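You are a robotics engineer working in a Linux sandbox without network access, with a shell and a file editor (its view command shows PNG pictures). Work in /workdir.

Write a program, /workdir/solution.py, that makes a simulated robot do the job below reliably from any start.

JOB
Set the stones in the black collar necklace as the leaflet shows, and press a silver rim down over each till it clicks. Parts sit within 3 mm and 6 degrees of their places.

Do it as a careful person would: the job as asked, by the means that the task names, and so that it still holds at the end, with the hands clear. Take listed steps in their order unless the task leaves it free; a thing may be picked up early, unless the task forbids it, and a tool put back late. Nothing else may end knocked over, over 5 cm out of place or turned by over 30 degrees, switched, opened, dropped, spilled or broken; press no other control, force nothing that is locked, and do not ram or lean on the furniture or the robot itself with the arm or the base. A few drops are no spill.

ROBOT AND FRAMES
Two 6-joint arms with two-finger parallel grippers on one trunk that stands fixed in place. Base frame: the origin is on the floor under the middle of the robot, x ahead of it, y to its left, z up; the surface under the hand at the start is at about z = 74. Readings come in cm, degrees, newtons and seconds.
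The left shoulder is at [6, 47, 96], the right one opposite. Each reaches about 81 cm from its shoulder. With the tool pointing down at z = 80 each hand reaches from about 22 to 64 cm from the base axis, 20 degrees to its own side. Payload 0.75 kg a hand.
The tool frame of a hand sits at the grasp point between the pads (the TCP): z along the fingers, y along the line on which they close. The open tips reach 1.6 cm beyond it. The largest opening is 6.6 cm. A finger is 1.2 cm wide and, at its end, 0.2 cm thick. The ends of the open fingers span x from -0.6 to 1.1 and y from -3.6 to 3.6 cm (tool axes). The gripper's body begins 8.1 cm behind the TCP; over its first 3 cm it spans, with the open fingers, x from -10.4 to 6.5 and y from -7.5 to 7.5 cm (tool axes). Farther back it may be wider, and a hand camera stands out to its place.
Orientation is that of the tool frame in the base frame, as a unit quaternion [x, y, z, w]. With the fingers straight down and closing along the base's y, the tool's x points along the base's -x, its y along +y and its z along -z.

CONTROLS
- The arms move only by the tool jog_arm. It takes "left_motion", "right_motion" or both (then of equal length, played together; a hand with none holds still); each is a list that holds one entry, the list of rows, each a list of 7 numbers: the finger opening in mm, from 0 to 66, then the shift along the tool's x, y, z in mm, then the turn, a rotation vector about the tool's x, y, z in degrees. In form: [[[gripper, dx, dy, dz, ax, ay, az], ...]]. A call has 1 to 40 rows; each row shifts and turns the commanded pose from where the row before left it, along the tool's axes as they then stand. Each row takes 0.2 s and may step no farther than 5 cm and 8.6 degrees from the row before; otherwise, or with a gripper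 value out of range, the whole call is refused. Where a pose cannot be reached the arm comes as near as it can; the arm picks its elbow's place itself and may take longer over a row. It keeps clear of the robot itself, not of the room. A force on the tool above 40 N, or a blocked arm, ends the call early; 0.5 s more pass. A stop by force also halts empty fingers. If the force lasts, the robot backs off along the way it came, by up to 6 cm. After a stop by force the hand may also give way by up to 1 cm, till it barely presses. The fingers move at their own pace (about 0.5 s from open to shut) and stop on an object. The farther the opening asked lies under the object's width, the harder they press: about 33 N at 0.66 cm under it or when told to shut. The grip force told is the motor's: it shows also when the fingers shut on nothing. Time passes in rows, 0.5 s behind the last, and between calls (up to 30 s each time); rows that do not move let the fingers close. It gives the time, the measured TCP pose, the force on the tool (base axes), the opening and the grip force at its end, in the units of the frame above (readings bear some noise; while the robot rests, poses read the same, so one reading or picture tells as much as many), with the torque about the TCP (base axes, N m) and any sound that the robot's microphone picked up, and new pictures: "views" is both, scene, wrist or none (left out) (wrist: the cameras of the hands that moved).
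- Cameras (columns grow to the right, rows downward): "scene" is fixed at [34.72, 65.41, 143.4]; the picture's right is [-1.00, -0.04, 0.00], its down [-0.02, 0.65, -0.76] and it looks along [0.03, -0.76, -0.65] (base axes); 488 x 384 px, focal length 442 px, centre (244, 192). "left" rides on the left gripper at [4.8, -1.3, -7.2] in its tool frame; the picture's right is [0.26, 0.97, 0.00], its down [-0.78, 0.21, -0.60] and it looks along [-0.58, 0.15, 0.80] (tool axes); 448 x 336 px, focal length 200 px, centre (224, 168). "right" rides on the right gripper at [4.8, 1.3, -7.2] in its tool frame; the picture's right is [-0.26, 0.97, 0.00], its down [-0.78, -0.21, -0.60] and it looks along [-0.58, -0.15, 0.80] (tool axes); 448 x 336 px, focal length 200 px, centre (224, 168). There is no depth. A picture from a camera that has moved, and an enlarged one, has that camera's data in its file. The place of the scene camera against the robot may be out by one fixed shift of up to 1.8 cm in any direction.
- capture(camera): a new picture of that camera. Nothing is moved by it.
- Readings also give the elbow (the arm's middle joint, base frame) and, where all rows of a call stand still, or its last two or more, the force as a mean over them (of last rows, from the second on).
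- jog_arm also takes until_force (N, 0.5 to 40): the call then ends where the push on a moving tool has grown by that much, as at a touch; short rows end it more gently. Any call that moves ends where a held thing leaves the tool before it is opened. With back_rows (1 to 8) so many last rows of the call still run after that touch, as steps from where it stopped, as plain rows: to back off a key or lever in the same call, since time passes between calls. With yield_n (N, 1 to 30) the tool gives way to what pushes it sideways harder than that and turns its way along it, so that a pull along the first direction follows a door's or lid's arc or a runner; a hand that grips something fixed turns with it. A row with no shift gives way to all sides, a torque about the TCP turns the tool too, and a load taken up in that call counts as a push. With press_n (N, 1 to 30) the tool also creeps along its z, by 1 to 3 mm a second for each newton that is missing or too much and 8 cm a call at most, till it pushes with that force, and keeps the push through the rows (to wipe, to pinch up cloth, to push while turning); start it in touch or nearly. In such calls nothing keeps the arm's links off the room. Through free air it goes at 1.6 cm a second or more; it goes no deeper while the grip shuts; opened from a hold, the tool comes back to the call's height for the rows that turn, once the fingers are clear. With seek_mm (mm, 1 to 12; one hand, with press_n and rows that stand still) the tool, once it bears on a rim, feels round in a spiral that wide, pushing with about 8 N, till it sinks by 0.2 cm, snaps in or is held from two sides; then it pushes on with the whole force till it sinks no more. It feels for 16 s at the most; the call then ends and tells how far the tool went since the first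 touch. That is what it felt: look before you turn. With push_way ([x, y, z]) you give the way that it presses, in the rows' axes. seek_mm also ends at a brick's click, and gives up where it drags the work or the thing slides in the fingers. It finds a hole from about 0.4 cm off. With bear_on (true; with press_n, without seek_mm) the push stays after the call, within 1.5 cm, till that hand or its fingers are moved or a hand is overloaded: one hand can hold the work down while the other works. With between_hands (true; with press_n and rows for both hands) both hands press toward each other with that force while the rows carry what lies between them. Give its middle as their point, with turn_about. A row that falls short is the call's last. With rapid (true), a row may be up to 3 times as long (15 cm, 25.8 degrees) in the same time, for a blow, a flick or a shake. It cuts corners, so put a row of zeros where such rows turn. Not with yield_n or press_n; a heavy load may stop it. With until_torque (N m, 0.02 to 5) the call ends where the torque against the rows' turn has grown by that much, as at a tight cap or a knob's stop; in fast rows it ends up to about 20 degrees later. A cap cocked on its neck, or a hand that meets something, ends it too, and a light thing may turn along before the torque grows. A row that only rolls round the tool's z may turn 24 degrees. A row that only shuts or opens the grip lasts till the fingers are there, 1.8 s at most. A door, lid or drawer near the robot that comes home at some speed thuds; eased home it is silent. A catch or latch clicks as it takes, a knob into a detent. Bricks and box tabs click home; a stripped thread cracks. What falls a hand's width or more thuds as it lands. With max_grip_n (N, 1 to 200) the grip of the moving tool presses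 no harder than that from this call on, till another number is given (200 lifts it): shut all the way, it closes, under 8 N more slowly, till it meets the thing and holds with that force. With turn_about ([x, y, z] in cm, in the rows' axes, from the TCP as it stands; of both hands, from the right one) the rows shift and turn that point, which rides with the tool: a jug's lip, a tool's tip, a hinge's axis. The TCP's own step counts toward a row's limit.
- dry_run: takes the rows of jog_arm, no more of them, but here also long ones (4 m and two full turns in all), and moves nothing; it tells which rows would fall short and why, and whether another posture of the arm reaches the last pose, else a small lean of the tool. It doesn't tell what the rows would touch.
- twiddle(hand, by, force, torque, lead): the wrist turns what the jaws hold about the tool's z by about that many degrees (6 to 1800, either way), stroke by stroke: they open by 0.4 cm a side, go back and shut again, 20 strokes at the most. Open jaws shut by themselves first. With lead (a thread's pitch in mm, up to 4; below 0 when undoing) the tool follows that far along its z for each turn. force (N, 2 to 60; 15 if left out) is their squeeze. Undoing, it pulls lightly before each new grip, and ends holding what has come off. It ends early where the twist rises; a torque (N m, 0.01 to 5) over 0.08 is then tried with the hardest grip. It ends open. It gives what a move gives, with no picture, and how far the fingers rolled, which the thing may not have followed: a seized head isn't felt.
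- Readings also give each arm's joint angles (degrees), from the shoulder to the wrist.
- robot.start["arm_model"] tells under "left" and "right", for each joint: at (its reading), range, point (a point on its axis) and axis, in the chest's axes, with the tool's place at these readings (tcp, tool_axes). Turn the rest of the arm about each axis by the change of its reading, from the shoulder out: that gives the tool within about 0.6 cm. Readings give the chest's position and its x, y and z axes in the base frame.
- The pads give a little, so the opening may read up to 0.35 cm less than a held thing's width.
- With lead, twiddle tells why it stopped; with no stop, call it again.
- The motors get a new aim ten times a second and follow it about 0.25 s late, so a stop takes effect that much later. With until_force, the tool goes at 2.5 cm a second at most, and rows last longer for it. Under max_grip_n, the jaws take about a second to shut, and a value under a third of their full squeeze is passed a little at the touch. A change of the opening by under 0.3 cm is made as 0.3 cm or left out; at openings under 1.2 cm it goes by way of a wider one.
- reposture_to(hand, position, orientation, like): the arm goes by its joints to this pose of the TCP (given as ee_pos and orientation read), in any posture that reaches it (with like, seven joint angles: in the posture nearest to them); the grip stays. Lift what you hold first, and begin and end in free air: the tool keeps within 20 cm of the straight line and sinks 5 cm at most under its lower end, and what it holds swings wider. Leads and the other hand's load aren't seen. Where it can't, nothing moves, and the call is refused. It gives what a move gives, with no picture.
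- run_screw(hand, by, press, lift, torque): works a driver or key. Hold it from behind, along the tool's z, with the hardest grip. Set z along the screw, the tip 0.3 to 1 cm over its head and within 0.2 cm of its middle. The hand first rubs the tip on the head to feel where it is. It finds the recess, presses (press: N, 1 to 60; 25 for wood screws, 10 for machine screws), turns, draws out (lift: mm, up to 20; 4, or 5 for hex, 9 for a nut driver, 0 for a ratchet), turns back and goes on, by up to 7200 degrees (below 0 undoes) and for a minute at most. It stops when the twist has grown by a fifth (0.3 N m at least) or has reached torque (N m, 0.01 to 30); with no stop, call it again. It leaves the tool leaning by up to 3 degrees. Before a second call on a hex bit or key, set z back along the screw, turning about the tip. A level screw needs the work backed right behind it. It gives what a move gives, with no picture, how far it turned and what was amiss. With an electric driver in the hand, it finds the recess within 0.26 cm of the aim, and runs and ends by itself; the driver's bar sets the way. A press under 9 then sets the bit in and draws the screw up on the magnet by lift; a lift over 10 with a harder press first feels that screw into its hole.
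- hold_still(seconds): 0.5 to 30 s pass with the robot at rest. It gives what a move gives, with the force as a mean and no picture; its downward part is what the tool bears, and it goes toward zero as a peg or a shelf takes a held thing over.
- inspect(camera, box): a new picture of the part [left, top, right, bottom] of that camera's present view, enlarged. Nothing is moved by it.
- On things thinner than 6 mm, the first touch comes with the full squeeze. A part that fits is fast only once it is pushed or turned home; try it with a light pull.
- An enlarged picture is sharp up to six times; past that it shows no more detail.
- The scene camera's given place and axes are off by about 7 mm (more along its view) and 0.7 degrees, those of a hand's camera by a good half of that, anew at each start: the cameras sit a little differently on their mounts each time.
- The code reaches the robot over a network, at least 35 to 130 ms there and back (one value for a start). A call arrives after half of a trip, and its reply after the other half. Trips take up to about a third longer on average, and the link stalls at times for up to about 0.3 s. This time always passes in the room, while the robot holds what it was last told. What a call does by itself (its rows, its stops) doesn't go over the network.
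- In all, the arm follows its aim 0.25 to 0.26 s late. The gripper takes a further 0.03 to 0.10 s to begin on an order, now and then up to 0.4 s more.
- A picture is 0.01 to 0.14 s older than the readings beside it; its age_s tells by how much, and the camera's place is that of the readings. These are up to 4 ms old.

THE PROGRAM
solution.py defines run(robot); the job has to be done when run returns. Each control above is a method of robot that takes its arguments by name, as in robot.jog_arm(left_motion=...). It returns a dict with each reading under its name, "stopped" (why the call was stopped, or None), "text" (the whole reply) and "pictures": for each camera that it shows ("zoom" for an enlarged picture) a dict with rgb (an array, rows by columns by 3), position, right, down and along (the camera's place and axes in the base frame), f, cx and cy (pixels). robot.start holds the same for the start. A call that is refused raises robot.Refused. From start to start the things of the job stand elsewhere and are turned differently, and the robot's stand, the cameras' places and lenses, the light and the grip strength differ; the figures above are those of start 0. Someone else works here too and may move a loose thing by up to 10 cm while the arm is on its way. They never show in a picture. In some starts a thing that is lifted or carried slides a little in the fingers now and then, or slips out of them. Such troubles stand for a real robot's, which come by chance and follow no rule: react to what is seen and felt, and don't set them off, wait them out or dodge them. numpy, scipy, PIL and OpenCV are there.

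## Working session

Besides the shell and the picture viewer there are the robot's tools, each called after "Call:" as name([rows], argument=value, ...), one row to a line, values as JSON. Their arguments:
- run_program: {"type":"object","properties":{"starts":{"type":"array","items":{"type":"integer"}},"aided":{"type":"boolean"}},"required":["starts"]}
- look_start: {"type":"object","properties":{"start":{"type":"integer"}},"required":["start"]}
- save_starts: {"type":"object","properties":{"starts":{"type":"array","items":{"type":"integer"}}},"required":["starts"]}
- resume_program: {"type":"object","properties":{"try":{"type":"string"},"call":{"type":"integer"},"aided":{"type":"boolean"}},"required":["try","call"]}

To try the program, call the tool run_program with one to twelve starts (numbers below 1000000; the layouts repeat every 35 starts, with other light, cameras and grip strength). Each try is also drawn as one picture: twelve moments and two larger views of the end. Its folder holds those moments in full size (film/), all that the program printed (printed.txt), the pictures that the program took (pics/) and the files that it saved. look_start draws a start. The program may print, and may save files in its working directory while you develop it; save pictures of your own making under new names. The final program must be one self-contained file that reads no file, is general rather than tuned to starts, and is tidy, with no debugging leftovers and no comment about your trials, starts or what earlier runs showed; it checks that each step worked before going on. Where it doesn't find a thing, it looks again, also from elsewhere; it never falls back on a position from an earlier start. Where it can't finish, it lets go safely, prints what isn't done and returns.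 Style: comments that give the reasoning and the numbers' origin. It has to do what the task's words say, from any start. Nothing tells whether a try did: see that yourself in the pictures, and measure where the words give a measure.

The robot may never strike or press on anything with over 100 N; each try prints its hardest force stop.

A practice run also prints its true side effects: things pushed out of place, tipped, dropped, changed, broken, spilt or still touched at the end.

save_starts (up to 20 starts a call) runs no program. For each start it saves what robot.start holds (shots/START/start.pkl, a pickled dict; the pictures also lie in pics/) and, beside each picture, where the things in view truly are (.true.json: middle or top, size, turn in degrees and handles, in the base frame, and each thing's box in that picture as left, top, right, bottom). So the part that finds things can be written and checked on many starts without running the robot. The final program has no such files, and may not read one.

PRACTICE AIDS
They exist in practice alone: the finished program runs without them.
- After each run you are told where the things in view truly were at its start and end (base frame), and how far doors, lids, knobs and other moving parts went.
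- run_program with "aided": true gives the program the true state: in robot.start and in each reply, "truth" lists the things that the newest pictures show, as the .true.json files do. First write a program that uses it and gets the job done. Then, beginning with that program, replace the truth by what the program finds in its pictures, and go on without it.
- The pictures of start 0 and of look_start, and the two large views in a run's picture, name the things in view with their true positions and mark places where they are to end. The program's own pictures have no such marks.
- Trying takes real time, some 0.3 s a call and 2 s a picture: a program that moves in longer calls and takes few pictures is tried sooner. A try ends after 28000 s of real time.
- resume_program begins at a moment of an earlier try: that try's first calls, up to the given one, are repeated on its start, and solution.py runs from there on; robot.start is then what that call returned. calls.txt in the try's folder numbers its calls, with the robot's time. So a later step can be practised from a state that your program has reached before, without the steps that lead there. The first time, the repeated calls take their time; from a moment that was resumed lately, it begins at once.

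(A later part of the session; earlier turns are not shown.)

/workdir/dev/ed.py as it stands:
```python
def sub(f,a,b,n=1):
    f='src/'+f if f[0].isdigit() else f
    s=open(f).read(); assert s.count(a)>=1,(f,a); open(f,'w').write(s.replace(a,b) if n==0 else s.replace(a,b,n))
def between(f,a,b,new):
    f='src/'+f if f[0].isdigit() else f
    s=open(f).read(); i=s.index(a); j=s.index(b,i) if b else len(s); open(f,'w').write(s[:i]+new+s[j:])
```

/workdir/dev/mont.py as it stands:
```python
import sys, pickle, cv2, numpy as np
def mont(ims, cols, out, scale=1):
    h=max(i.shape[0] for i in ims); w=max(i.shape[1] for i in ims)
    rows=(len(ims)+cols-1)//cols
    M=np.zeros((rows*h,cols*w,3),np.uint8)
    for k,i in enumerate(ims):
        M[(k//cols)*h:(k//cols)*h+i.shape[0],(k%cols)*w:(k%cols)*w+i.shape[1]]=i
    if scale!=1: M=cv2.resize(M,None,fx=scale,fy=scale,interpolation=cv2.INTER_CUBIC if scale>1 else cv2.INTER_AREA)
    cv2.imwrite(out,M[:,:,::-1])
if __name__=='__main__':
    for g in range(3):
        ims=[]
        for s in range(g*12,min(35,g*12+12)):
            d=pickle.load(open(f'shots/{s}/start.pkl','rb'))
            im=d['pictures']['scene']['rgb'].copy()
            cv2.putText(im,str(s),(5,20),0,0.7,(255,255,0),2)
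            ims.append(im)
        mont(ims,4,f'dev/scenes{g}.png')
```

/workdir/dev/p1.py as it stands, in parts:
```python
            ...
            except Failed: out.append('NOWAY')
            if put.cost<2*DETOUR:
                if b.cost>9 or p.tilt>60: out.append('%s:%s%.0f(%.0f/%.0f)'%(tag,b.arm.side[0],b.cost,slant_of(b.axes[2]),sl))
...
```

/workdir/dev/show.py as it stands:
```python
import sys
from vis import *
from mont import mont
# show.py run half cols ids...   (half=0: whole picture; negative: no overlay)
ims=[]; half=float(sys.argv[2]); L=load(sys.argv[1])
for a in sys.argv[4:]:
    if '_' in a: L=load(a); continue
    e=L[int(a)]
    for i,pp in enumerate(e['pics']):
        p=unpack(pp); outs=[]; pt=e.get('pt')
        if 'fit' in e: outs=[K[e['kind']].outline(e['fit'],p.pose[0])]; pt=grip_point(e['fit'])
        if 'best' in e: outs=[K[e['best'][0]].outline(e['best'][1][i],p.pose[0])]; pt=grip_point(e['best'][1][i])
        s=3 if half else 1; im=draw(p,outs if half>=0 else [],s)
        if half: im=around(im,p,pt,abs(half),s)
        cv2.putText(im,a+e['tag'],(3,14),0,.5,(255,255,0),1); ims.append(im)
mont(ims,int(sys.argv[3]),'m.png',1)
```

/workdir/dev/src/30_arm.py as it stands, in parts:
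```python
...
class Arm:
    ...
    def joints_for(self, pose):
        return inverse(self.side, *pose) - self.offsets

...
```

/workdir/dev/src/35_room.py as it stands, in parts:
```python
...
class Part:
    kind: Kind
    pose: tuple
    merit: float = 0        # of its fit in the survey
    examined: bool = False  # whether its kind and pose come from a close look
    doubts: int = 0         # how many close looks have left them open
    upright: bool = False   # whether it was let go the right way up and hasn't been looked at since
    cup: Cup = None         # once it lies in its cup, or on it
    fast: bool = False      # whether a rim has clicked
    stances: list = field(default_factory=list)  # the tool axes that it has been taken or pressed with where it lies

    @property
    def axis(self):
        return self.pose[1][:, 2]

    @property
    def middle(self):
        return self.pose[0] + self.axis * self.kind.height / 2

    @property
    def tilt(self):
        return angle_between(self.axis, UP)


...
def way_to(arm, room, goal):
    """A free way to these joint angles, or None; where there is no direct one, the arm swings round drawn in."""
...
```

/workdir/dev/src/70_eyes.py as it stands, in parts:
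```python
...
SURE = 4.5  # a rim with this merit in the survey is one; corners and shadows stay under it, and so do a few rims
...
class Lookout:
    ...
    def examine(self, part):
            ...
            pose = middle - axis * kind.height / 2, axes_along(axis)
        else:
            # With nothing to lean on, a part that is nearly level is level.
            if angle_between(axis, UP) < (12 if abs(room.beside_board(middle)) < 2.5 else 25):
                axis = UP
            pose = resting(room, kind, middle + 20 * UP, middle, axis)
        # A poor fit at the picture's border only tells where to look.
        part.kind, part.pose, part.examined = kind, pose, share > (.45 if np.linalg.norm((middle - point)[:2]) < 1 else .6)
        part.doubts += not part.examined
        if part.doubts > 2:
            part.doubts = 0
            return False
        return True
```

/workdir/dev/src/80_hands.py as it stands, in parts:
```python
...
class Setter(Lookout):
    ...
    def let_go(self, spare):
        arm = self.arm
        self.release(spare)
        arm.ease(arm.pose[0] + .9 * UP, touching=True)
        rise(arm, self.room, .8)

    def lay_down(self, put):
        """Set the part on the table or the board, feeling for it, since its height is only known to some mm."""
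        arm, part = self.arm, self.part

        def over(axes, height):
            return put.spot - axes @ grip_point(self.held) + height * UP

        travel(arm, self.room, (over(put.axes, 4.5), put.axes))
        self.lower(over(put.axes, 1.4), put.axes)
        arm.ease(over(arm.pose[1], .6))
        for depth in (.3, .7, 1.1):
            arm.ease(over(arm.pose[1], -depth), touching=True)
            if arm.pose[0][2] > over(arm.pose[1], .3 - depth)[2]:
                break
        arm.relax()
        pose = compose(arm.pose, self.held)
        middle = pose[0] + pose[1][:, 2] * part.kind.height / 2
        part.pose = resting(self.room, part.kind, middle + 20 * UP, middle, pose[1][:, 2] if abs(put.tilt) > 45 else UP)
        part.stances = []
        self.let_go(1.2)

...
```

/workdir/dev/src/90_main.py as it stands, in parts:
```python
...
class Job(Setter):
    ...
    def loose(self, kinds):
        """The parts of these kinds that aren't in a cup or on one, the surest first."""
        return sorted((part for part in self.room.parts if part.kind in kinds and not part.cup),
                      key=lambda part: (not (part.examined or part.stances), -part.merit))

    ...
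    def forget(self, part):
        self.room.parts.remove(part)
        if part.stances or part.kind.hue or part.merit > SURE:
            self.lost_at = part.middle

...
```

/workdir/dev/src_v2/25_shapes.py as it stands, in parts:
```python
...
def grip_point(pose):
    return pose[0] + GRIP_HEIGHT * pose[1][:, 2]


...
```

```bash
cd /workdir/dev; python3 - <<'E'
from ed import *
between('p1.py','            try:\n','            if put.cost<2','''            if way_to(b.arm,room,b.arm.joints_for((grip_point(p.pose)-b.axes@b.pad+4.2*UP,b.axes))) is None: out.append('NOWAY')
''')
sub('90_main.py','''        return sorted((part for part in self.room.parts if part.kind in kinds and not part.cup),
                      key=lambda part: (not (part.examined or part.stances), -part.merit))''','''        return sorted((part for part in self.room.parts if part.kind in kinds and not part.cup), key=lambda part: -part.merit)''')
sub('90_main.py','if part.stances or part.kind.hue or part.merit > SURE:','if part.kind.hue or part.merit > SURE:')
sub('70_eyes.py','''        part.doubts += not part.examined
        if part.doubts > 2:
            part.doubts = 0
            return False
        return True''','''        part.merit, part.doubts = (np.inf, 0) if part.examined else (part.merit, part.doubts + 1)
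        return part.doubts < 3''')
sub('35_room.py','merit: float = 0        # of its fit in the survey','merit: float = 0        # of its fit in the survey; infinite once it has been seen from near')
sub('80_hands.py','''        part.stances = []
        self.let_go(1.2)''','''        part.stances, part.upright = [], abs(put.tilt) < 45
        self.let_go(1.2)''')
E
(python3 p1.py 12 31 21 1 2 7 >o1.txt 2>&1 & python3 p1.py 10 15 20 22 24 33 > o2.txt 2>&1; wait); cat o1.txt o2.txt | cut -c1-700; ./build.sh xlog.py
```

```text
12 30s tisT167:l33 LAY93(32>-42) tisT93:l21 LAY10(30>-53) Pr27/2 Pr21/2 Pr33/3 Pr21/2 Pl21/2 Pr21/2 tirT180:r33 LAY93(36>-51) tirT93:r19 LAY10(36>-47) Pl21/2
31 20s Pr21/2 Pr21/2 Pl21/2 Pr-9/2 Pr33/3 tirT180:r33 LAY93(36>-51) tirT93:r19 LAY10(33>-50) Pr21/2 Pl21/4
21 14s smsT90:l18 LAY10(33>-47) Pr27/2 Pr21/2 Pr33/3 Pr21/2 Pl21/2 Pr21/2 Pl21/2
1 14s smsT90:r19 LAY0(36>-54) Pr21/2 Pr-9/2 Pr21/4 Pr-9/2 Pr27/2 Pr-9/2 Pr33/3
2 30s mesT180:l33 LAY93(36>-51) mesT93:l18 LAY0(39>-54) tis:l18 LAY0(-18>-18) tisT180:l33 LAY93(33>-54) tisT93:l18 LAY0(39>-54) Pr27/2 Pr21/2 Pr33/3 Pr21/2 Pl21/2 Pr21/2 Pl21/2
7 18s smsT180:r33 LAY93(33>-54) smsT93:r19 LAY10(33>-50) Pr27/2 Pr21/2 Pl21/2 Pr21/2 Pl21/4 Pr21/2 Pl21/2
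10 11s sms:NONE@64,22 Pr27/3 Pl21/2 Pl-9/2 Pr21/2 Pl-9/2 Pr21/2 Pl-9/2
15 27s mesT180:l33 LAY93(33>-54) mesT93:l19 LAY10(33>-50) smsT180:l33 LAY93(36>-51) smsT93:l19 LAY0(39>-54) Pl21/2 Pr21/2 Pl-9/2 Pr21/2 Pl-9/2 Pr21/2 Pl-9/2
20 29s mesT180:r37 LAY93(33>-54) mesT93:r20 LAY0(39>-54) smsT180:l33 LAY93(36>-51) smsT93:l18 LAY10(36>-47) Pr21/2 Pr-9/2 Pr21/2 Pr-9/2 Pr27/2 Pr-9/2 Pr33/3
22 24s tisT180:l33 LAY93(36>-51) tisT93:l19 LAY0(39>-54) Pr27/2 Pr21/2 Pl21/2 Pr21/2 Pl21/4 Pr21/2 tir:r17 LAY0(-12>-12) Pl21/2
24 16s tisT90:l20 LAY10(30>-50) Pr27/2 Pr21/2 Pl21/2 Pr21/2 Pl21/2 Pr21/2 Pl21/2
33 29s mesT180:l34 LAY93(33>-54) mesT93:l19 LAY10(33>-50) tisT180:l33 LAY93(36>-51) tisT93:l19 LAY0(39>-54) Pr27/3 Pr21/2 Pl-9/2 Pr21/2 Pl-9/2 Pr21/2 Pl-9/2
```

Call:
run_program(starts=[10,12,31,2,15,13], aided=true)

```text
start 10: the program ran to its end; ended at 911 s after 635 calls; force stops 0; side effects: none; picture: runs/027_start10/film.png
truly, at the start (base frame, cm): large purple stone middle [52.1, 24.2, 75.8], turned -113.0 degrees; medium teal stone middle [30.4, 18.5, 74.6], turned -73.0 degrees; medium teal stone middle [35.7, 23.6, 75.2], turned 96.0 degrees; small red stone middle [63.9, 22.4, 74.6], turned 11.0 degrees; small red stone middle [45.1, 22.6, 75.7], turned 150.0 degrees; tiny blue stone middle [39.6, 30.1, 75.6], turned 117.0 degrees; tiny blue stone middle [32.1, 13.0, 74.5], turned 98.0 degrees; large silver rim middle [47.3, -26.6, 74.4], turned 174.0 degrees; medium silver rim middle [37.6, 7.5, 75.5], turned -178.0 degrees; medium silver rim middle [46.1, 17.1, 75.5], turned 82.0 degrees; small silver rim middle [30.2, -15.8, 74.4], turned -141.0 degrees; small silver rim middle [37.7, -14.0, 75.5], turned 176.0 degrees; tiny silver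 rim middle [51.8, -21.4, 75.5], turned 0.0 degrees; tiny silver rim middle [37.0, -5.4, 75.5], turned 167.0 degrees; medium yellow stone middle [41.0, 23.8, 75.7], turned -90.0 degrees; small green stone middle [54.0, 29.1, 75.7], turned -90.0 degrees
truly, at the end (base frame, cm): large purple stone middle [44.2, 4.8, 76.2], turned 92.0 degrees; medium teal stone middle [45.2, 1.2, 76.1], turned 109.0 degrees; medium teal stone middle [45.0, 8.4, 76.1], turned 143.0 degrees; small red stone middle [47.2, -1.3, 76.1], turned -80.0 degrees; small red stone middle [47.1, 11.0, 76.1], turned -47.0 degrees; tiny blue stone middle [49.9, 12.5, 76.0], turned 22.0 degrees; large silver rim middle [44.2, 4.8, 75.9], turned 98.0 degrees; medium silver rim middle [45.1, 1.3, 75.9], turned -140.0 degrees; medium silver rim middle [45.1, 8.4, 75.9], turned 69.0 degrees; small silver rim middle [47.3, -1.3, 75.9], turned 136.0 degrees; small silver rim middle [47.2, 11.0, 75.9], turned 126.0 degrees; tiny silver rim middle [50.0, -2.7, 75.9], turned -121.0 degrees; tiny silver rim middle [49.9, 12.5, 75.9], turned -101.0 degrees; medium yellow stone middle [41.1, 23.7, 75.7], turned -90.0 degrees; small green stone middle [54.1, 29.0, 75.7], turned -90.0 degrees

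start 12: the program ran to its end; ended at 1155 s after 722 calls; force stops 0; side effects: none; picture: runs/027_start12/film.png
truly, at the start (base frame, cm): large purple stone middle [55.2, 15.7, 75.8], turned 96.0 degrees; medium teal stone middle [42.0, -7.9, 75.7], turned 142.0 degrees; medium teal stone middle [60.0, 12.3, 75.7], turned 25.0 degrees; small red stone middle [63.5, 16.3, 75.7], turned 10.0 degrees; small red stone middle [28.4, 13.6, 74.6], turned 108.0 degrees; tiny blue stone middle [39.3, 8.3, 74.5], turned -61.0 degrees; tiny blue stone middle [42.6, 32.6, 74.5], turned -79.0 degrees; large silver rim middle [44.2, -20.3, 75.5], turned 27.0 degrees; medium silver rim middle [47.7, -28.5, 75.3], turned -8.0 degrees; medium silver rim middle [63.3, -23.3, 75.5], turned -70.0 degrees; small silver rim middle [36.0, -15.2, 74.4], turned 0.0 degrees; small silver rim middle [40.9, 3.5, 75.2], turned -128.0 degrees; tiny silver rim middle [45.8, -14.6, 75.5], turned -157.0 degrees; tiny silver rim middle [39.0, -3.6, 74.4], turned -133.0 degrees; black collar necklace middle [55.2, 0.0, 75.5], turned -90.0 degrees; medium yellow stone middle [46.0, 18.8, 75.7], turned -90.0 degrees
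truly, at the end (base frame, cm): large purple stone middle [49.1, -0.4, 76.2], turned 137.0 degrees; medium teal stone middle [50.1, -4.0, 76.1], turned -151.0 degrees; medium teal stone middle [49.8, 3.2, 76.1], turned 17.0 degrees; small red stone middle [51.8, 5.9, 76.1], turned 12.0 degrees; small red stone middle [52.4, -6.4, 76.1], turned 24.0 degrees; tiny blue stone middle [55.2, -7.7, 76.0], turned 27.0 degrees; tiny blue stone middle [54.5, 7.5, 76.0], turned -167.0 degrees; large silver rim middle [49.1, -0.4, 75.9], turned -154.0 degrees; medium silver rim middle [50.1, -3.9, 75.9], turned 157.0 degrees; medium silver rim middle [49.8, 3.2, 75.9], turned 24.0 degrees; small silver rim middle [52.4, -6.4, 75.9], turned 161.0 degrees; small silver rim middle [51.8, 5.9, 75.9], turned -35.0 degrees; tiny silver rim middle [54.5, 7.5, 75.9], turned -176.0 degrees; tiny silver rim middle [55.2, -7.7, 75.9], turned -152.0 degrees; medium yellow stone middle [46.0, 18.8, 75.7], turned -90.0 degrees; small green stone middle [59.0, 24.1, 75.7], turned -90.0 degrees

start 31: the program ran to its end; ended at 1195 s after 812 calls; force stops 0; side effects: none; picture: runs/027_start31/film.png
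truly, at the start (base frame, cm): large purple stone middle [47.1, 23.4, 75.8], turned -27.0 degrees; medium teal stone middle [27.1, 13.9, 74.6], turned 131.0 degrees; medium teal stone middle [28.7, 25.8, 74.6], turned -121.0 degrees; small red stone middle [35.8, -2.4, 75.1], turned -107.0 degrees; small red stone middle [27.7, -8.8, 74.6], turned 96.0 degrees; tiny blue stone middle [59.1, -12.2, 75.6], turned -165.0 degrees; tiny blue stone middle [44.4, 35.4, 74.5], turned -38.0 degrees; large silver rim middle [27.8, -27.7, 74.4], turned -153.0 degrees; medium silver rim middle [51.1, -38.6, 74.4], turned 147.0 degrees; medium silver rim middle [58.9, 13.5, 75.5], turned 161.0 degrees; small silver rim middle [30.7, -13.3, 74.4], turned 73.0 degrees; small silver rim middle [50.2, -31.7, 74.4], turned 17.0 degrees; tiny silver rim middle [43.4, -30.4, 74.4], turned 47.0 degrees; tiny silver rim middle [37.3, -17.9, 75.5], turned -114.0 degrees; medium yellow stone middle [41.0, 18.8, 75.7], turned -90.0 degrees; small green stone middle [54.0, 24.1, 75.7], turned -90.0 degrees
truly, at the end (base frame, cm): large purple stone middle [44.1, -0.4, 76.2], turned -165.0 degrees; medium teal stone middle [45.1, -4.0, 76.1], turned -2.0 degrees; medium teal stone middle [44.8, 3.1, 76.1], turned 115.0 degrees; small red stone middle [46.8, 5.9, 76.1], turned 36.0 degrees; small red stone middle [47.4, -6.5, 76.1], turned -169.0 degrees; tiny blue stone middle [49.5, 7.4, 76.0], turned -178.0 degrees; large silver rim middle [44.1, -0.4, 75.9], turned -26.0 degrees; medium silver rim middle [45.1, -4.0, 75.9], turned -18.0 degrees; medium silver rim middle [44.8, 3.2, 75.9], turned 146.0 degrees; small silver rim middle [46.8, 5.9, 75.9], turned -149.0 degrees;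 small silver rim middle [47.4, -6.5, 75.9], turned 20.0 degrees; tiny silver rim middle [49.5, 7.4, 75.9], turned 111.0 degrees; tiny silver rim middle [50.2, -7.8, 75.9], turned 2.0 degrees; medium yellow stone middle [41.0, 18.7, 75.7], turned -90.0 degrees; small green stone middle [54.0, 24.0, 75.7], turned -90.0 degrees

start 2: the program ran to its end; ended at 1222 s after 793 calls; force stops 0; side effects: none; picture: runs/027_start2/film.png
truly, at the start (base frame, cm): large purple stone middle [54.3, 24.0, 75.8], turned -14.0 degrees; medium teal stone middle [48.5, 30.5, 74.6], turned 127.0 degrees; medium teal stone middle [40.8, 18.9, 75.2], turned -20.0 degrees; small red stone middle [43.9, 6.3, 75.7], turned 59.0 degrees; small red stone middle [55.9, 33.9, 74.6], turned -75.0 degrees; tiny blue stone middle [39.5, 26.9, 74.5], turned 83.0 degrees; tiny blue stone middle [60.1, 20.5, 75.6], turned 20.0 degrees; large silver rim middle [35.0, -6.2, 74.4], turned 138.0 degrees; medium silver rim middle [60.5, -25.9, 75.5], turned -30.0 degrees; medium silver rim middle [62.3, -16.0, 75.5], turned -36.0 degrees; small silver rim middle [42.5, -0.2, 75.5], turned -180.0 degrees; small silver rim middle [37.3, 9.9, 74.4], turned -67.0 degrees; tiny silver rim middle [57.6, 12.4, 75.5], turned 36.0 degrees; tiny silver rim middle [46.9, -21.5, 75.5], turned -84.0 degrees; medium yellow stone middle [46.0, 18.8, 75.7], turned -90.0 degrees; black collar necklace middle [55.2, 0.0, 75.5], turned -90.0 degrees
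truly, at the end (base frame, cm): large purple stone middle [49.1, 0.0, 76.2], turned -111.0 degrees; medium teal stone middle [50.0, 3.6, 76.1], turned 76.0 degrees; medium teal stone middle [50.0, -3.6, 76.1], turned 144.0 degrees; small red stone middle [52.2, -6.2, 76.1], turned -21.0 degrees; small red stone middle [52.1, 6.2, 76.1], turned 98.0 degrees; tiny blue stone middle [54.9, -7.6, 76.0], turned -178.0 degrees; tiny blue stone middle [54.8, 7.6, 76.0], turned 22.0 degrees; large silver rim middle [49.1, 0.0, 75.9], turned -141.0 degrees; medium silver rim middle [50.0, -3.6, 75.9], turned -6.0 degrees; medium silver rim middle [50.0, 3.6, 75.9], turned -41.0 degrees; small silver rim middle [52.2, -6.2, 75.9], turned -114.0 degrees; small silver rim middle [52.1, 6.2, 75.9], turned 134.0 degrees; tiny silver rim middle [54.8, 7.6, 75.9], turned 108.0 degrees; tiny silver rim middle [54.9, -7.6, 75.9], turned 137.0 degrees; medium yellow stone middle [46.0, 18.8, 75.7], turned -90.0 degrees; small green stone middle [59.0, 24.1, 75.7], turned -90.0 degrees

start 15: the program ran to its end; ended at 969 s after 636 calls; force stops 0; side effects: none; picture: runs/027_start15/film.png
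truly, at the start (base frame, cm): large purple stone middle [51.0, 36.3, 74.7], turned 21.0 degrees; medium teal stone middle [33.9, 32.2, 74.6], turned -153.0 degrees; medium teal stone middle [58.4, 18.5, 75.7], turned 96.0 degrees; small red stone middle [40.9, 17.5, 75.7], turned -78.0 degrees; small red stone middle [42.5, 35.0, 74.6], turned 84.0 degrees; tiny blue stone middle [52.2, 24.8, 75.6], turned -76.0 degrees; tiny blue stone middle [52.8, 21.3, 75.6], turned 45.0 degrees; large silver rim middle [29.5, 13.5, 74.4], turned 45.0 degrees; medium silver rim middle [36.1, 12.4, 75.3], turned 51.0 degrees; medium silver rim middle [40.8, -21.6, 75.5], turned -69.0 degrees; small silver rim middle [29.2, -1.9, 74.4], turned 7.0 degrees; small silver rim middle [46.0, -8.5, 75.5], turned 130.0 degrees; tiny silver rim middle [53.6, 16.8, 75.5], turned 77.0 degrees; tiny silver rim middle [48.8, -15.0, 75.5], turned 49.0 degrees; medium yellow stone middle [41.0, 23.8, 75.7], turned -90.0 degrees; black collar necklace middle [50.2, 5.0, 75.5], turned -90.0 degrees
truly, at the end (base frame, cm): large purple stone middle [44.2, 5.3, 76.2], turned -106.0 degrees; medium teal stone middle [45.2, 8.8, 76.1], turned 90.0 degrees; medium teal stone middle [44.9, 1.7, 76.1], turned 68.0 degrees; small red stone middle [46.9, -1.0, 76.1], turned 70.0 degrees; small red stone middle [47.3, 11.3, 76.1], turned -28.0 degrees; tiny blue stone middle [49.7, -2.5, 76.0], turned 104.0 degrees; large silver rim middle [44.2, 5.2, 75.9], turned -136.0 degrees; medium silver rim middle [45.1, 8.8, 75.9], turned 139.0 degrees; medium silver rim middle [44.9, 1.6, 75.9], turned 110.0 degrees; small silver rim middle [47.3, 11.3, 75.9], turned 22.0 degrees; small silver rim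 middle [47.0, -1.0, 75.9], turned 137.0 degrees; tiny silver rim middle [50.1, 12.7, 75.9], turned 174.0 degrees; tiny silver rim middle [49.7, -2.5, 75.9], turned 110.0 degrees; medium yellow stone middle [41.0, 23.8, 75.7], turned -90.0 degrees; small green stone middle [54.0, 29.1, 75.7], turned -90.0 degrees

start 13: the program ran to its end; ended at 975 s after 655 calls; force stops 0; side effects: none; picture: runs/027_start13/film.png
truly, at the start (base frame, cm): large purple stone middle [52.4, 36.0, 74.7], turned 110.0 degrees; medium teal stone middle [26.0, 28.9, 74.6], turned 49.0 degrees; medium teal stone middle [47.7, -8.5, 75.7], turned -78.0 degrees; small red stone middle [63.5, 25.4, 75.7], turned -80.0 degrees; small red stone middle [48.7, 41.7, 74.6], turned -118.0 degrees; tiny blue stone middle [42.6, -13.1, 75.6], turned -53.0 degrees; tiny blue stone middle [36.3, 19.3, 74.5], turned 152.0 degrees; large silver rim middle [36.7, 0.2, 74.4], turned -18.0 degrees; medium silver rim middle [61.2, -22.9, 75.5], turned 118.0 degrees; medium silver rim middle [59.0, -8.5, 75.5], turned -90.0 degrees; small silver rim middle [35.5, -12.9, 74.4], turned -51.0 degrees; small silver rim middle [43.8, -19.0, 75.5], turned 26.0 degrees; tiny silver rim middle [55.8, -27.3, 74.4], turned -143.0 degrees; tiny silver rim middle [59.4, -13.9, 75.5], turned 77.0 degrees; medium yellow stone middle [46.0, 23.8, 75.7], turned -90.0 degrees; black collar necklace middle [55.2, 5.0, 75.5], turned -90.0 degrees
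truly, at the end (base frame, cm): large purple stone middle [49.2, 5.0, 76.2], turned -154.0 degrees; medium teal stone middle [50.1, 8.7, 76.1], turned -163.0 degrees; medium teal stone middle [50.0, 1.5, 76.1], turned -45.0 degrees; small red stone middle [52.1, -1.1, 76.1], turned -157.0 degrees; small red stone middle [52.2, 11.3, 76.1], turned 115.0 degrees; tiny blue stone middle [55.0, 12.6, 76.0], turned 94.0 degrees; large silver rim middle [49.1, 5.1, 75.9], turned 62.0 degrees; medium silver rim middle [50.0, 1.5, 75.9], turned -158.0 degrees; medium silver rim middle [50.1, 8.7, 75.9], turned -36.0 degrees; small silver rim middle [52.2, 11.2, 75.9], turned -64.0 degrees; small silver rim middle [52.0, -1.1, 75.9], turned -175.0 degrees; tiny silver rim middle [54.8, -2.6, 75.9], turned -72.0 degrees; tiny silver rim middle [55.0, 12.6, 75.9], turned -15.0 degrees; medium yellow stone middle [46.0, 23.8, 75.7], turned -90.0 degrees; small green stone middle [59.0, 29.1, 75.7], turned -90.0 degrees
```

```bash
cd /workdir/runs; cp -r ../dev/src ../dev/src_v3; for s in 10 12 31 2 15 13; do echo == $s; grep -E "LAY|laid|!!|HALT|HOLD|SITS False|NOWAY|examined (False|True False)|tips False" 027_start$s/out.txt | cut -c1-210; done; grep STEP 027_start13/out.txt | head -3; sed -n 55,75p 027_start13/calls.txt
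```

```text
== 10
 450 !! Trying again: the large rim isn't where it was.
 459 examined False False large rim [ 47.7 -26.3  74.4] T0 
== 12
 390 !! Trying again: the tiny blue stone isn't where it was.
 394 examined False False tiny blue stone [39.3  7.9 74.6] T167 
 542   HOLD slid True known True #109 0.55/21.6 0.78/22.0 0.31 2
 687   HOLD slid True known True #138 0.55/18.4 0.84/18.9 0.39 0
 752 !! Trying again: what the fingers hold isn't as wide as the small rim.
 856   LAY [ 36.   -20.    75.23] tilt 93 lean -51 cost 29.5
 877   laid  <tiny [36.3, -19.6, 75.2] T90>
 904   LAY [ 34.   -16.    74.51] tilt 0 lean -52 cost 14.4
 920   laid  <tiny [34.2, -15.6, 74.4] T0>
 943   LAY [ 34.   -16.    74.51] tilt 0 lean 27 cost 14.2
 957   laid  <tiny [34.3, -15.5, 74.4] T0>
1035 examined True False tiny rim [ 45.7 -15.1  75.6] T0 <tiny [45.8, -14.6, 75.5] T0>
1059   LAY [30.    0.   74.51] tilt 0 lean -7 cost 14.9
1077   laid  <tiny [30.0, 0.5, 74.4] T0>
== 31
 269   LAY [30.   10.   74.58] tilt 0 lean 40 cost 15.4
 286   laid <small [29.3, 10.1, 74.6] T0> 
 718   HOLD slid True known True #152 0.61/18.4 0.83/18.9 0.14 6
 850   LAY [ 48.  -18.   76.4] tilt 93 lean -47 cost 30.3
 868   laid  <tiny [47.7, -17.4, 76.3] T90>
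 961   LAY [ 48.   -18.    75.88] tilt 10 lean -50 cost 16.0
 977   laid  <tiny [47.8, -17.3, 75.5] T0>
1012   HOLD slid True known True #211 0.61/15.6 0.83/16.1 0.11 7
1014   LAY [ 48.   -18.    75.68] tilt 0 lean 32 cost 14.5
1030   laid  <tiny [47.7, -17.4, 75.5] T0>
1076 !! Trying again: the hand won't line up with the cup.
1078   LAY [ 48.   -18.    75.68] tilt 0 lean 37 cost 14.7
1093   laid  <tiny [47.7, -17.5, 75.5] T0>
1154 !! Trying again: the collar isn't where it was.
1188   SITS False tiny rim <tiny [49.5, 7.4, 75.9] T0>
== 2
 212   SITS False large purple stone <large [49.1, 0.0, 76.2] T0>
 236   LAY [52.  24.  76.2] tilt 93 lean -53 cost 30.2
 252   laid <medium [52.3, 23.4, 76.2] T90> 
 275   LAY [46.   36.   74.49] tilt 0 lean -50 cost 14.6
 294   laid <medium [46.7, 35.4, 74.6] T0> 
 413 examined False False small red stone [43.8  7.1 76. ] T19 
 483   LAY [34.  18.  74.8] tilt 93 lean -55 cost 30.6
 500   laid <tiny [34.3, 17.4, 74.8] T90> 
 561   LAY [28.   0.  74.6] tilt 10 lean -43 cost 16.4
 581   laid <tiny [28.2, -0.3, 74.5] T0> 
1096   LAY [ 50.   -20.    75.59] tilt 0 lean 28 cost 14.3
1114   laid  <tiny [49.8, -20.5, 75.5] T0>
1133 !! Trying again: what the fingers hold isn't as wide as the tiny rim.
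1160   LAY [ 50.   -20.    75.59] tilt 0 lean 28 cost 14.3
1173   laid  <tiny [49.8, -20.5, 75.5] T0>
== 15
 171   LAY [46.   28.   76.11] tilt 93 lean -52 cost 30.1
 189   laid <medium [46.2, 27.2, 76.2] T90> 
 213   LAY [46.  28.  75.5] tilt 0 lean -54 cost 15.4
 230   laid <medium [46.3, 27.4, 75.7] T0> 
 323 !! Trying again: the small red stone isn't where it was.
 328 examined False False small red stone [42.4 35.5 74.5] T179 
== 13
 204   HOLD slid True known True #32 0.47/12.6 0.72/12.1 0.27 4
 382   HOLD slid True known True #78 0.50/8.3 0.75/8.3 0.35 3
 653   HOLD slid True known True #147 0.45/21.5 0.71/22.1 0.28 5
 705   HOLD slid True known True #157 0.44/19.3 0.73/19.5 0.15 3
 838   LAY [30.    0.   74.14] tilt 0 lean 23 cost 15.4
 854   laid  <tiny [30.0, 0.7, 74.4] T0>
 117 STEP call 58
 169 STEP call 98
 213 STEP call 126
55 108.4 s inspect
56 112.3 s jog_arm
57 116.9 s jog_arm
58 117.0 s inspect
59 122.6 s jog_arm
60 125.4 s jog_arm
61 125.4 s inspect
62 129.0 s jog_arm
63 129.1 s inspect
64 133.8 s jog_arm
65 133.9 s inspect
66 135.5 s jog_arm
67 135.6 s inspect
68 136.8 s jog_arm
69 138.2 s jog_arm
70 139.7 s jog_arm
71 141.3 s jog_arm
72 142.7 s jog_arm
73 144.4 s jog_arm
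74 144.5 s inspect
75 152.9 s jog_arm
```

View /workdir/runs/027_start13/film.png

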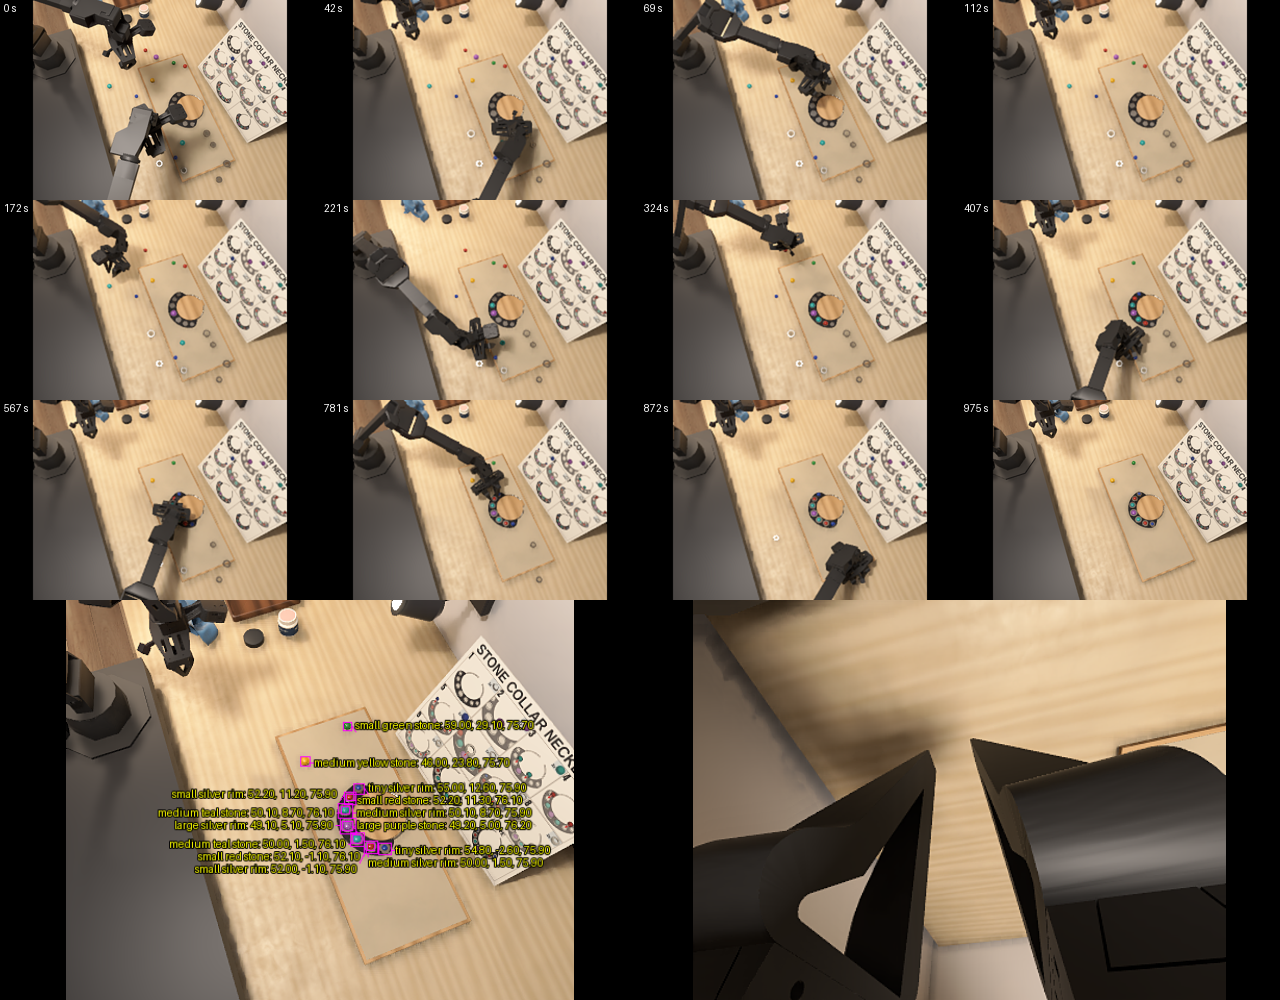

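```bash
cd /workdir/runs; awk '$1>=980' 027_start31/out.txt | cut -c1-190 | grep -v STEP
```

```text
 984  identify #201 tiny r T1 m5.9 | tiny r T48 m-2.4 | tiny r T33 m-2.7 0.52/18.7 0.59/18.9
 984 examined True True tiny rim [ 48.1 -17.8  75.6] T0 <tiny [47.8, -17.3, 75.5] T0>
 984 PLAN tiny rim [ 48.1 -17.8  75.6] T0 cup 73.95 right cost 4.8 slant 39 lean 39 pad [-0.   0.   1.4] open 3.6
 989   refit take #202 0.66/18.8 [ 0.05 -0.02  0.08] 0.4
 991   refit take #203 0.67/19.1 [ 0.03  0.   -0.  ] 0.8
 996   took w -0.07 off pad [-0.02  0.   -0.03] tipgap 0.25
1000   refit lift #204 0.57/16.2 [ 0.04  0.01 -0.03] 1.9
1000   lifted #205 0.57/16.6 0.58/16.3 0.03 1 tipgap 0.24
1003    over #206 0.69/16.3 0.77/15.9 0.14 3 collar 0.81/5.2 [-0.05  0.33  4.17]
1005    over #207 0.72/15.9 0.79/16.0 0.12 3 collar 0.76/7.9 [0.54 0.29 2.92]
1008    over #208 0.63/15.9 0.72/15.8 0.15 2 collar 0.60/7.0 [-0.35  0.19  0.41]
1009    over #209 0.59/15.8 0.72/15.4 0.18 4 collar 0.69/7.2 [-0.01 -0.44  0.67]
1010    over #210 0.59/15.9 0.75/15.7 0.21 3 collar 0.61/6.7 [-0.18  0.24  0.49]
1012   HOLD slid True known True #211 0.61/15.6 0.83/16.1 0.11 7
1014   LAY [ 48.   -18.    75.68] tilt 0 lean 32 cost 14.5
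1030   laid  <tiny [47.7, -17.4, 75.5] T0>
1036  identify #212 tiny r T0 m7.9 | small  T15 m-1.7 | tiny r T33 m-3.0 0.69/18.6 0.54/18.8
1036 examined True True tiny rim [ 48.1 -17.9  75.6] T0 <tiny [47.7, -17.4, 75.5] T0>
1036 PLAN tiny rim [ 48.1 -17.9  75.6] T0 cup 73.95 right cost 4.8 slant 39 lean 39 pad [-0.   0.   1.4] open 3.6
1042   refit take #213 0.67/18.8 [-0.01 -0.07  0.07] 0.4
1043   refit take #214 0.66/19.1 [ 0.02 -0.02  0.02] 0.7
1048   took w -0.11 off pad [-0.17  0.   -0.12] tipgap 0.27
1051   refit lift #215 0.62/16.0 [ 0.08 -0.02 -0.01] 2.0
1051   lifted #216 0.62/16.0 0.61/16.1 0.01 1 tipgap 0.24
1055    over #217 0.70/16.0 0.77/15.5 0.12 3 collar 0.74/6.3 [-0.42  0.15  3.39]
1057    over #218 0.69/15.9 0.76/15.8 0.15 4 collar 0.80/7.2 [ 0.38 -0.03  2.4 ]
1059    over #219 0.67/16.0 0.70/15.9 0.08 2 collar 0.56/7.6 [-0.31  0.29  0.58]
1061    over #220 0.66/16.0 0.71/15.6 0.08 1 collar 0.64/7.6 [0.39 0.11 1.04]
1062    over #221 0.65/16.0 0.70/15.4 0.18 5 collar 0.63/6.4 [-0.4  -0.01  0.72]
1063    over #222 0.65/15.9 0.72/15.2 0.20 4 collar 0.62/8.2 [0.5  0.15 1.12]
1065    over #223 0.65/16.0 0.77/16.3 0.19 6 collar 0.68/6.8 [-0.17 -0.42  0.82]
1066    over #224 0.63/16.0 0.73/15.4 0.23 5 collar 0.58/7.0 [-0.27  0.15  0.61]
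1068    over #225 0.65/15.9 0.73/15.7 0.13 1 collar 0.66/5.6 [0.37 0.18 1.47]
1069    over #226 0.65/16.0 0.72/16.0 0.16 2 collar 0.51/7.8 [-0.01  0.25  0.99]
1071    over #227 0.65/16.0 0.71/15.6 0.18 4 collar 0.71/6.7 [ 0.05 -0.31  0.92]
1072    over #228 0.69/16.0 0.77/15.9 0.14 2 collar 0.67/5.7 [0.05 0.31 0.84]
1073    over #229 0.66/16.0 0.75/15.2 0.21 4 collar 0.62/6.3 [-0.08  0.15  0.56]
1075    over #230 0.63/16.0 0.79/15.9 0.18 6 collar 0.73/6.8 [ 0.13 -0.32  0.67]
1076 !! Trying again: the hand won't line up with the cup.
1078   LAY [ 48.   -18.    75.68] tilt 0 lean 37 cost 14.7
1093   laid  <tiny [47.7, -17.5, 75.5] T0>
1100  identify #231 tiny r T1 m8.1 | tiny r T31 m-3.3 | tiny r T26 m-3.4 0.68/18.6 0.56/18.7
1100 examined True True tiny rim [ 48.1 -17.9  75.6] T0 <tiny [47.7, -17.5, 75.5] T0>
1100 PLAN tiny rim [ 48.1 -17.9  75.6] T0 cup 73.95 right cost 4.8 slant 39 lean 39 pad [-0.   0.   1.4] open 3.6
1106   refit take #232 0.71/18.8 [-0.09 -0.09  0.11] 1.1
1108   refit take #233 0.67/19.1 [ 0.05 -0.02 -0.04] 1.0
1113   took w -0.11 off pad [-0.02  0.    0.02] tipgap 0.28
1116   refit lift #234 0.59/15.9 [ 0.04  0.02 -0.02] 2.4
1116   lifted #235 0.59/15.9 0.61/16.0 0.03 1 tipgap 0.27
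1119    over #236 0.72/15.9 0.77/15.8 0.13 4 collar 0.82/4.1 [-0.17  0.17  3.75]
1121    over #237 0.72/15.5 0.75/15.5 0.09 2 collar 0.70/5.3 [-0.09  0.04  2.13]
1123    over #238 0.70/15.9 0.78/15.8 0.13 3 collar 0.53/10.5 [0.69 0.46 1.37]
1125    over #239 0.67/15.9 0.70/15.7 0.26 2 collar 0.74/4.9 [-0.29 -0.27  0.67]
1127    over #240 0.66/15.9 0.75/15.3 0.21 4 collar 0.76/3.8 [-0.14 -0.03  0.73]
1128    over #241 0.69/15.5 0.76/16.2 0.16 7 collar 0.56/7.3 [-0.23  0.26  0.56]
1129    over #242 0.69/16.0 0.75/15.5 0.07 3 collar 0.84/6.2 [ 0.07 -0.25  0.82]
1130    over #243 0.68/16.0 0.79/16.1 0.11 7 collar 0.55/7.8 [-0.06  0.27  0.8 ]
1132    over #244 0.64/15.9 0.74/15.1 0.21 4 collar 0.72/6.2 [ 0.03 -0.25  0.62]
1133    over #245 0.69/15.9 0.74/15.8 0.07 2 collar 0.56/7.4 [-0.12  0.19  0.84]
1134    over #246 0.64/15.9 0.70/15.2 0.21 4 collar 0.74/6.5 [ 0.06 -0.27  0.59]
1136    over #247 0.70/15.7 0.75/15.7 0.05 2 collar 0.57/6.7 [-0.08  0.22  0.79]
1137    over #248 0.65/15.7 0.71/15.1 0.19 5 collar 0.79/6.8 [ 0.13 -0.23  0.57]
1138    over #249 0.71/15.9 0.80/15.7 0.12 4 collar 0.60/6.2 [-0.03  0.14  0.98]
1152   press grip False 3:z-0.09,xy0.03,F0/7 8:z-0.14,xy0.12,F19/12 13:z-0.33,xy0.37,F13/16 <tiny [49.5, 7.4, 76.1] T0>
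1152    collar 0.57/6.5 [ 0.15 -0.3   0.1 ]
1152   refit sits #250 0.76/18.2 [-0.1   0.13  0.26] 5.4
1152   SITS True tiny rim <tiny [49.5, 7.4, 76.1] T0>
1152 PRESS tiny rim cup 73.95 right lean 39 cost 3.8
1154    over #251 collar 0.31/17.3 [-0.44 -0.17  3.59]
1154 !! Trying again: the collar isn't where it was.
1158 PRESS tiny rim cup 73.95 left lean 21 cost 4.0
1173    over #252 collar 0.76/9.4 [-0.24 -0.24  3.31]
1175    over #253 collar 0.79/8.1 [ 0.13 -0.16  2.22]
1176    over #254 collar 0.81/8.5 [0.08 0.01 1.52]
1188   press tips True 3:z-0.01,xy0.01,F8/7 10:z-0.12,xy0.10,F3/13 SNAP <tiny [49.5, 7.4, 75.9] T0>
1188    collar 0.67/9.3 [0.07 0.04 0.05]
1188   refit sits #255 0.65/13.1 [-0.55 -0.21  0.05] 1.2
1188   SITS False tiny rim <tiny [49.5, 7.4, 75.9] T0>
1195 END
```

```bash
cd /workdir/runs; awk '$1>=1065 && $1<=1200' 027_start2/out.txt | cut -c1-190 | grep -v STEP;  awk '$1>=925 && $1<=975' 027_start12/out.txt | cut -c1-190 | grep -v STEP
```

```text
1066   press tips True 3:z-0.04,xy0.03,F0/9 10:z-0.17,xy0.06,F10/16 SNAP <tiny [54.8, 7.6, 75.9] T0>
1066    collar 0.83/8.4 [ 0.07 -0.04 -0.08]
1066   refit sits #218 0.70/14.0 [ 0.02 -0.03  0.12] 2.2
1066   SITS True tiny rim <tiny [54.8, 7.6, 75.9] T0>
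1079  identify #219 tiny r T1 m7.6 | tiny r T170 m-3.0 | tiny r T34 m-3.9 0.62/18.7 0.58/18.8
1079 examined True True tiny rim [ 47.3 -20.8  75.5] T0 <tiny [46.9, -21.5, 75.5] T0>
1079 PLAN tiny rim [ 47.3 -20.8  75.5] T0 cup -73.95 right cost 2.5 slant 27 lean 27 pad [-0.   0.   1.4] open 3.6
1086   refit take #220 0.74/20.2 [-0.02 -0.06  0.04] 0.6
1088   refit take #221 0.71/19.2 [ 0.03 -0.03  0.01] 0.6
1093   took w -0.06 off pad [-0.08  0.    0.03] tipgap 0.32
1096   refit lift #222 0.62/17.6 [-0.03 -0.03  0.3 ] 3.5
1096   lifted #223 0.62/17.6 0.69/20.2 0.10 1 tipgap -0.05
1096   LAY [ 50.   -20.    75.59] tilt 0 lean 28 cost 14.3
1114   laid  <tiny [49.8, -20.5, 75.5] T0>
1121  identify #224 tiny r T0 m11.3 | tiny r T34 m-1.0 | small  T13 m-4.0 0.67/18.9 0.73/18.8
1121 examined True True tiny rim [ 50.2 -19.8  75.5] T0 <tiny [49.8, -20.5, 75.5] T0>
1121 PLAN tiny rim [ 50.2 -19.8  75.5] T0 cup -73.95 right cost 2.6 slant 27 lean 27 pad [-0.   0.   1.4] open 3.6
1126   refit take #225 0.59/20.4 [-0.13 -0.13  0.78] 0.7
1127   refit take #226 0.58/20.5 [-0.02  0.02 -0.1 ] 1.1
1133 !! Trying again: what the fingers hold isn't as wide as the tiny rim.
1143  identify #227 tiny r T0 m11.7 | small  T6 m-2.0 | tiny r T163 m-4.3 0.66/19.2 0.76/18.8
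1143 examined True True tiny rim [ 50.2 -20.6  75.5] T0 <tiny [49.8, -21.2, 75.5] T0>
1143 PLAN tiny rim [ 50.2 -20.6  75.5] T0 cup -73.95 right cost 2.6 slant 27 lean 27 pad [-0.   0.   1.4] open 3.6
1149   refit take #228 0.74/19.0 [-0.05  0.07  0.11] 0.4
1151   refit take #229 0.73/19.1 [-0.01 -0.07 -0.06] 0.5
1156   took w -0.06 off pad [ 0.02  0.   -0.03] tipgap 0.22
1160   refit lift #230 0.61/17.7 [-0.02 -0.04  0.3 ] 3.5
1160   lifted #231 0.60/17.6 0.67/17.7 0.11 1 tipgap -0.15
1160   LAY [ 50.   -20.    75.59] tilt 0 lean 28 cost 14.3
1173   laid  <tiny [49.8, -20.5, 75.5] T0>
1180  identify #232 tiny r T1 m9.6 | tiny r T31 m-1.0 | small  T14 m-4.1 0.59/18.7 0.72/19.0
1180 examined True True tiny rim [ 50.1 -19.9  75.5] T0 <tiny [49.8, -20.5, 75.5] T0>
1180 PLAN tiny rim [ 50.1 -19.9  75.5] T0 cup -73.95 right cost 2.5 slant 27 lean 27 pad [-0.   0.   1.4] open 3.6
1185   refit take #233 0.59/20.4 [-0.05 -0.09  0.8 ] 0.7
1187   refit take #234 0.60/20.5 [-0.02  0.02 -0.08] 1.0
1193   took w -0.08 off pad [ 0.07  0.   -0.18] tipgap 0.07
1196   refit lift #235 0.61/17.1 [-0.01 -0.06 -0.12] 2.6
1196   lifted #236 0.59/17.2 0.66/17.2 0.05 3 tipgap 0.13
1200    over #237 0.61/17.0 0.67/17.2 0.11 3 collar 0.83/9.4 [0.53 0.38 4.73]
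 926  identify #174 tiny r T1 m7.1 | small  T1 m-0.6 | tiny r T44 m-2.9 0.57/18.7 0.61/18.6
 926 examined True True tiny rim [ 34.  -16.   74.5] T0 <tiny [34.2, -15.6, 74.4] T0>
 926 PLAN tiny rim [ 34.  -16.   74.5] T0 cup -73.95 right cost 2.5 slant 27 lean 27 pad [-0.   0.   1.4] open 3.6
 932   refit take #175 0.69/20.4 [ 0.02  0.07 -0.01] 0.7
 934   refit take #176 0.71/20.6 [0.02 0.03 0.03] 0.7
 940   took w -0.03 off pad [0.04 0.   0.04] tipgap 0.28
 943   refit lift #177 0.64/17.7 [0.04 0.01 0.32] 3.5
 943   lifted #178 0.63/18.0 0.72/20.1 0.16 4 tipgap -0.13
 943   LAY [ 34.   -16.    74.51] tilt 0 lean 27 cost 14.2
 957   laid  <tiny [34.3, -15.5, 74.4] T0>
 968  identify #179 tiny r T1 m8.6 | tiny r T29 m-1.5 | tiny r T44 m-2.8 0.68/18.8 0.58/18.5
 968 examined True True tiny rim [ 34.1 -15.8  74.5] T0 <tiny [34.3, -15.5, 74.4] T0>
 968 PLAN tiny rim [ 34.1 -15.8  74.5] T0 cup -73.95 right cost 2.5 slant 27 lean 27 pad [-0.   0.   1.4] open 3.6
 974   refit take #180 0.70/20.4 [ 0.05 -0.07  0.  ] 1.2
```

```bash
cd /workdir/dev; python3 show.py 027_start31 0 2 221 222 251 253; cp m.png m1.png; python3 show.py 027_start2 2.2 4 220 222 223 225 226 230 235 027_start12 177
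```

```text
(no output)
```

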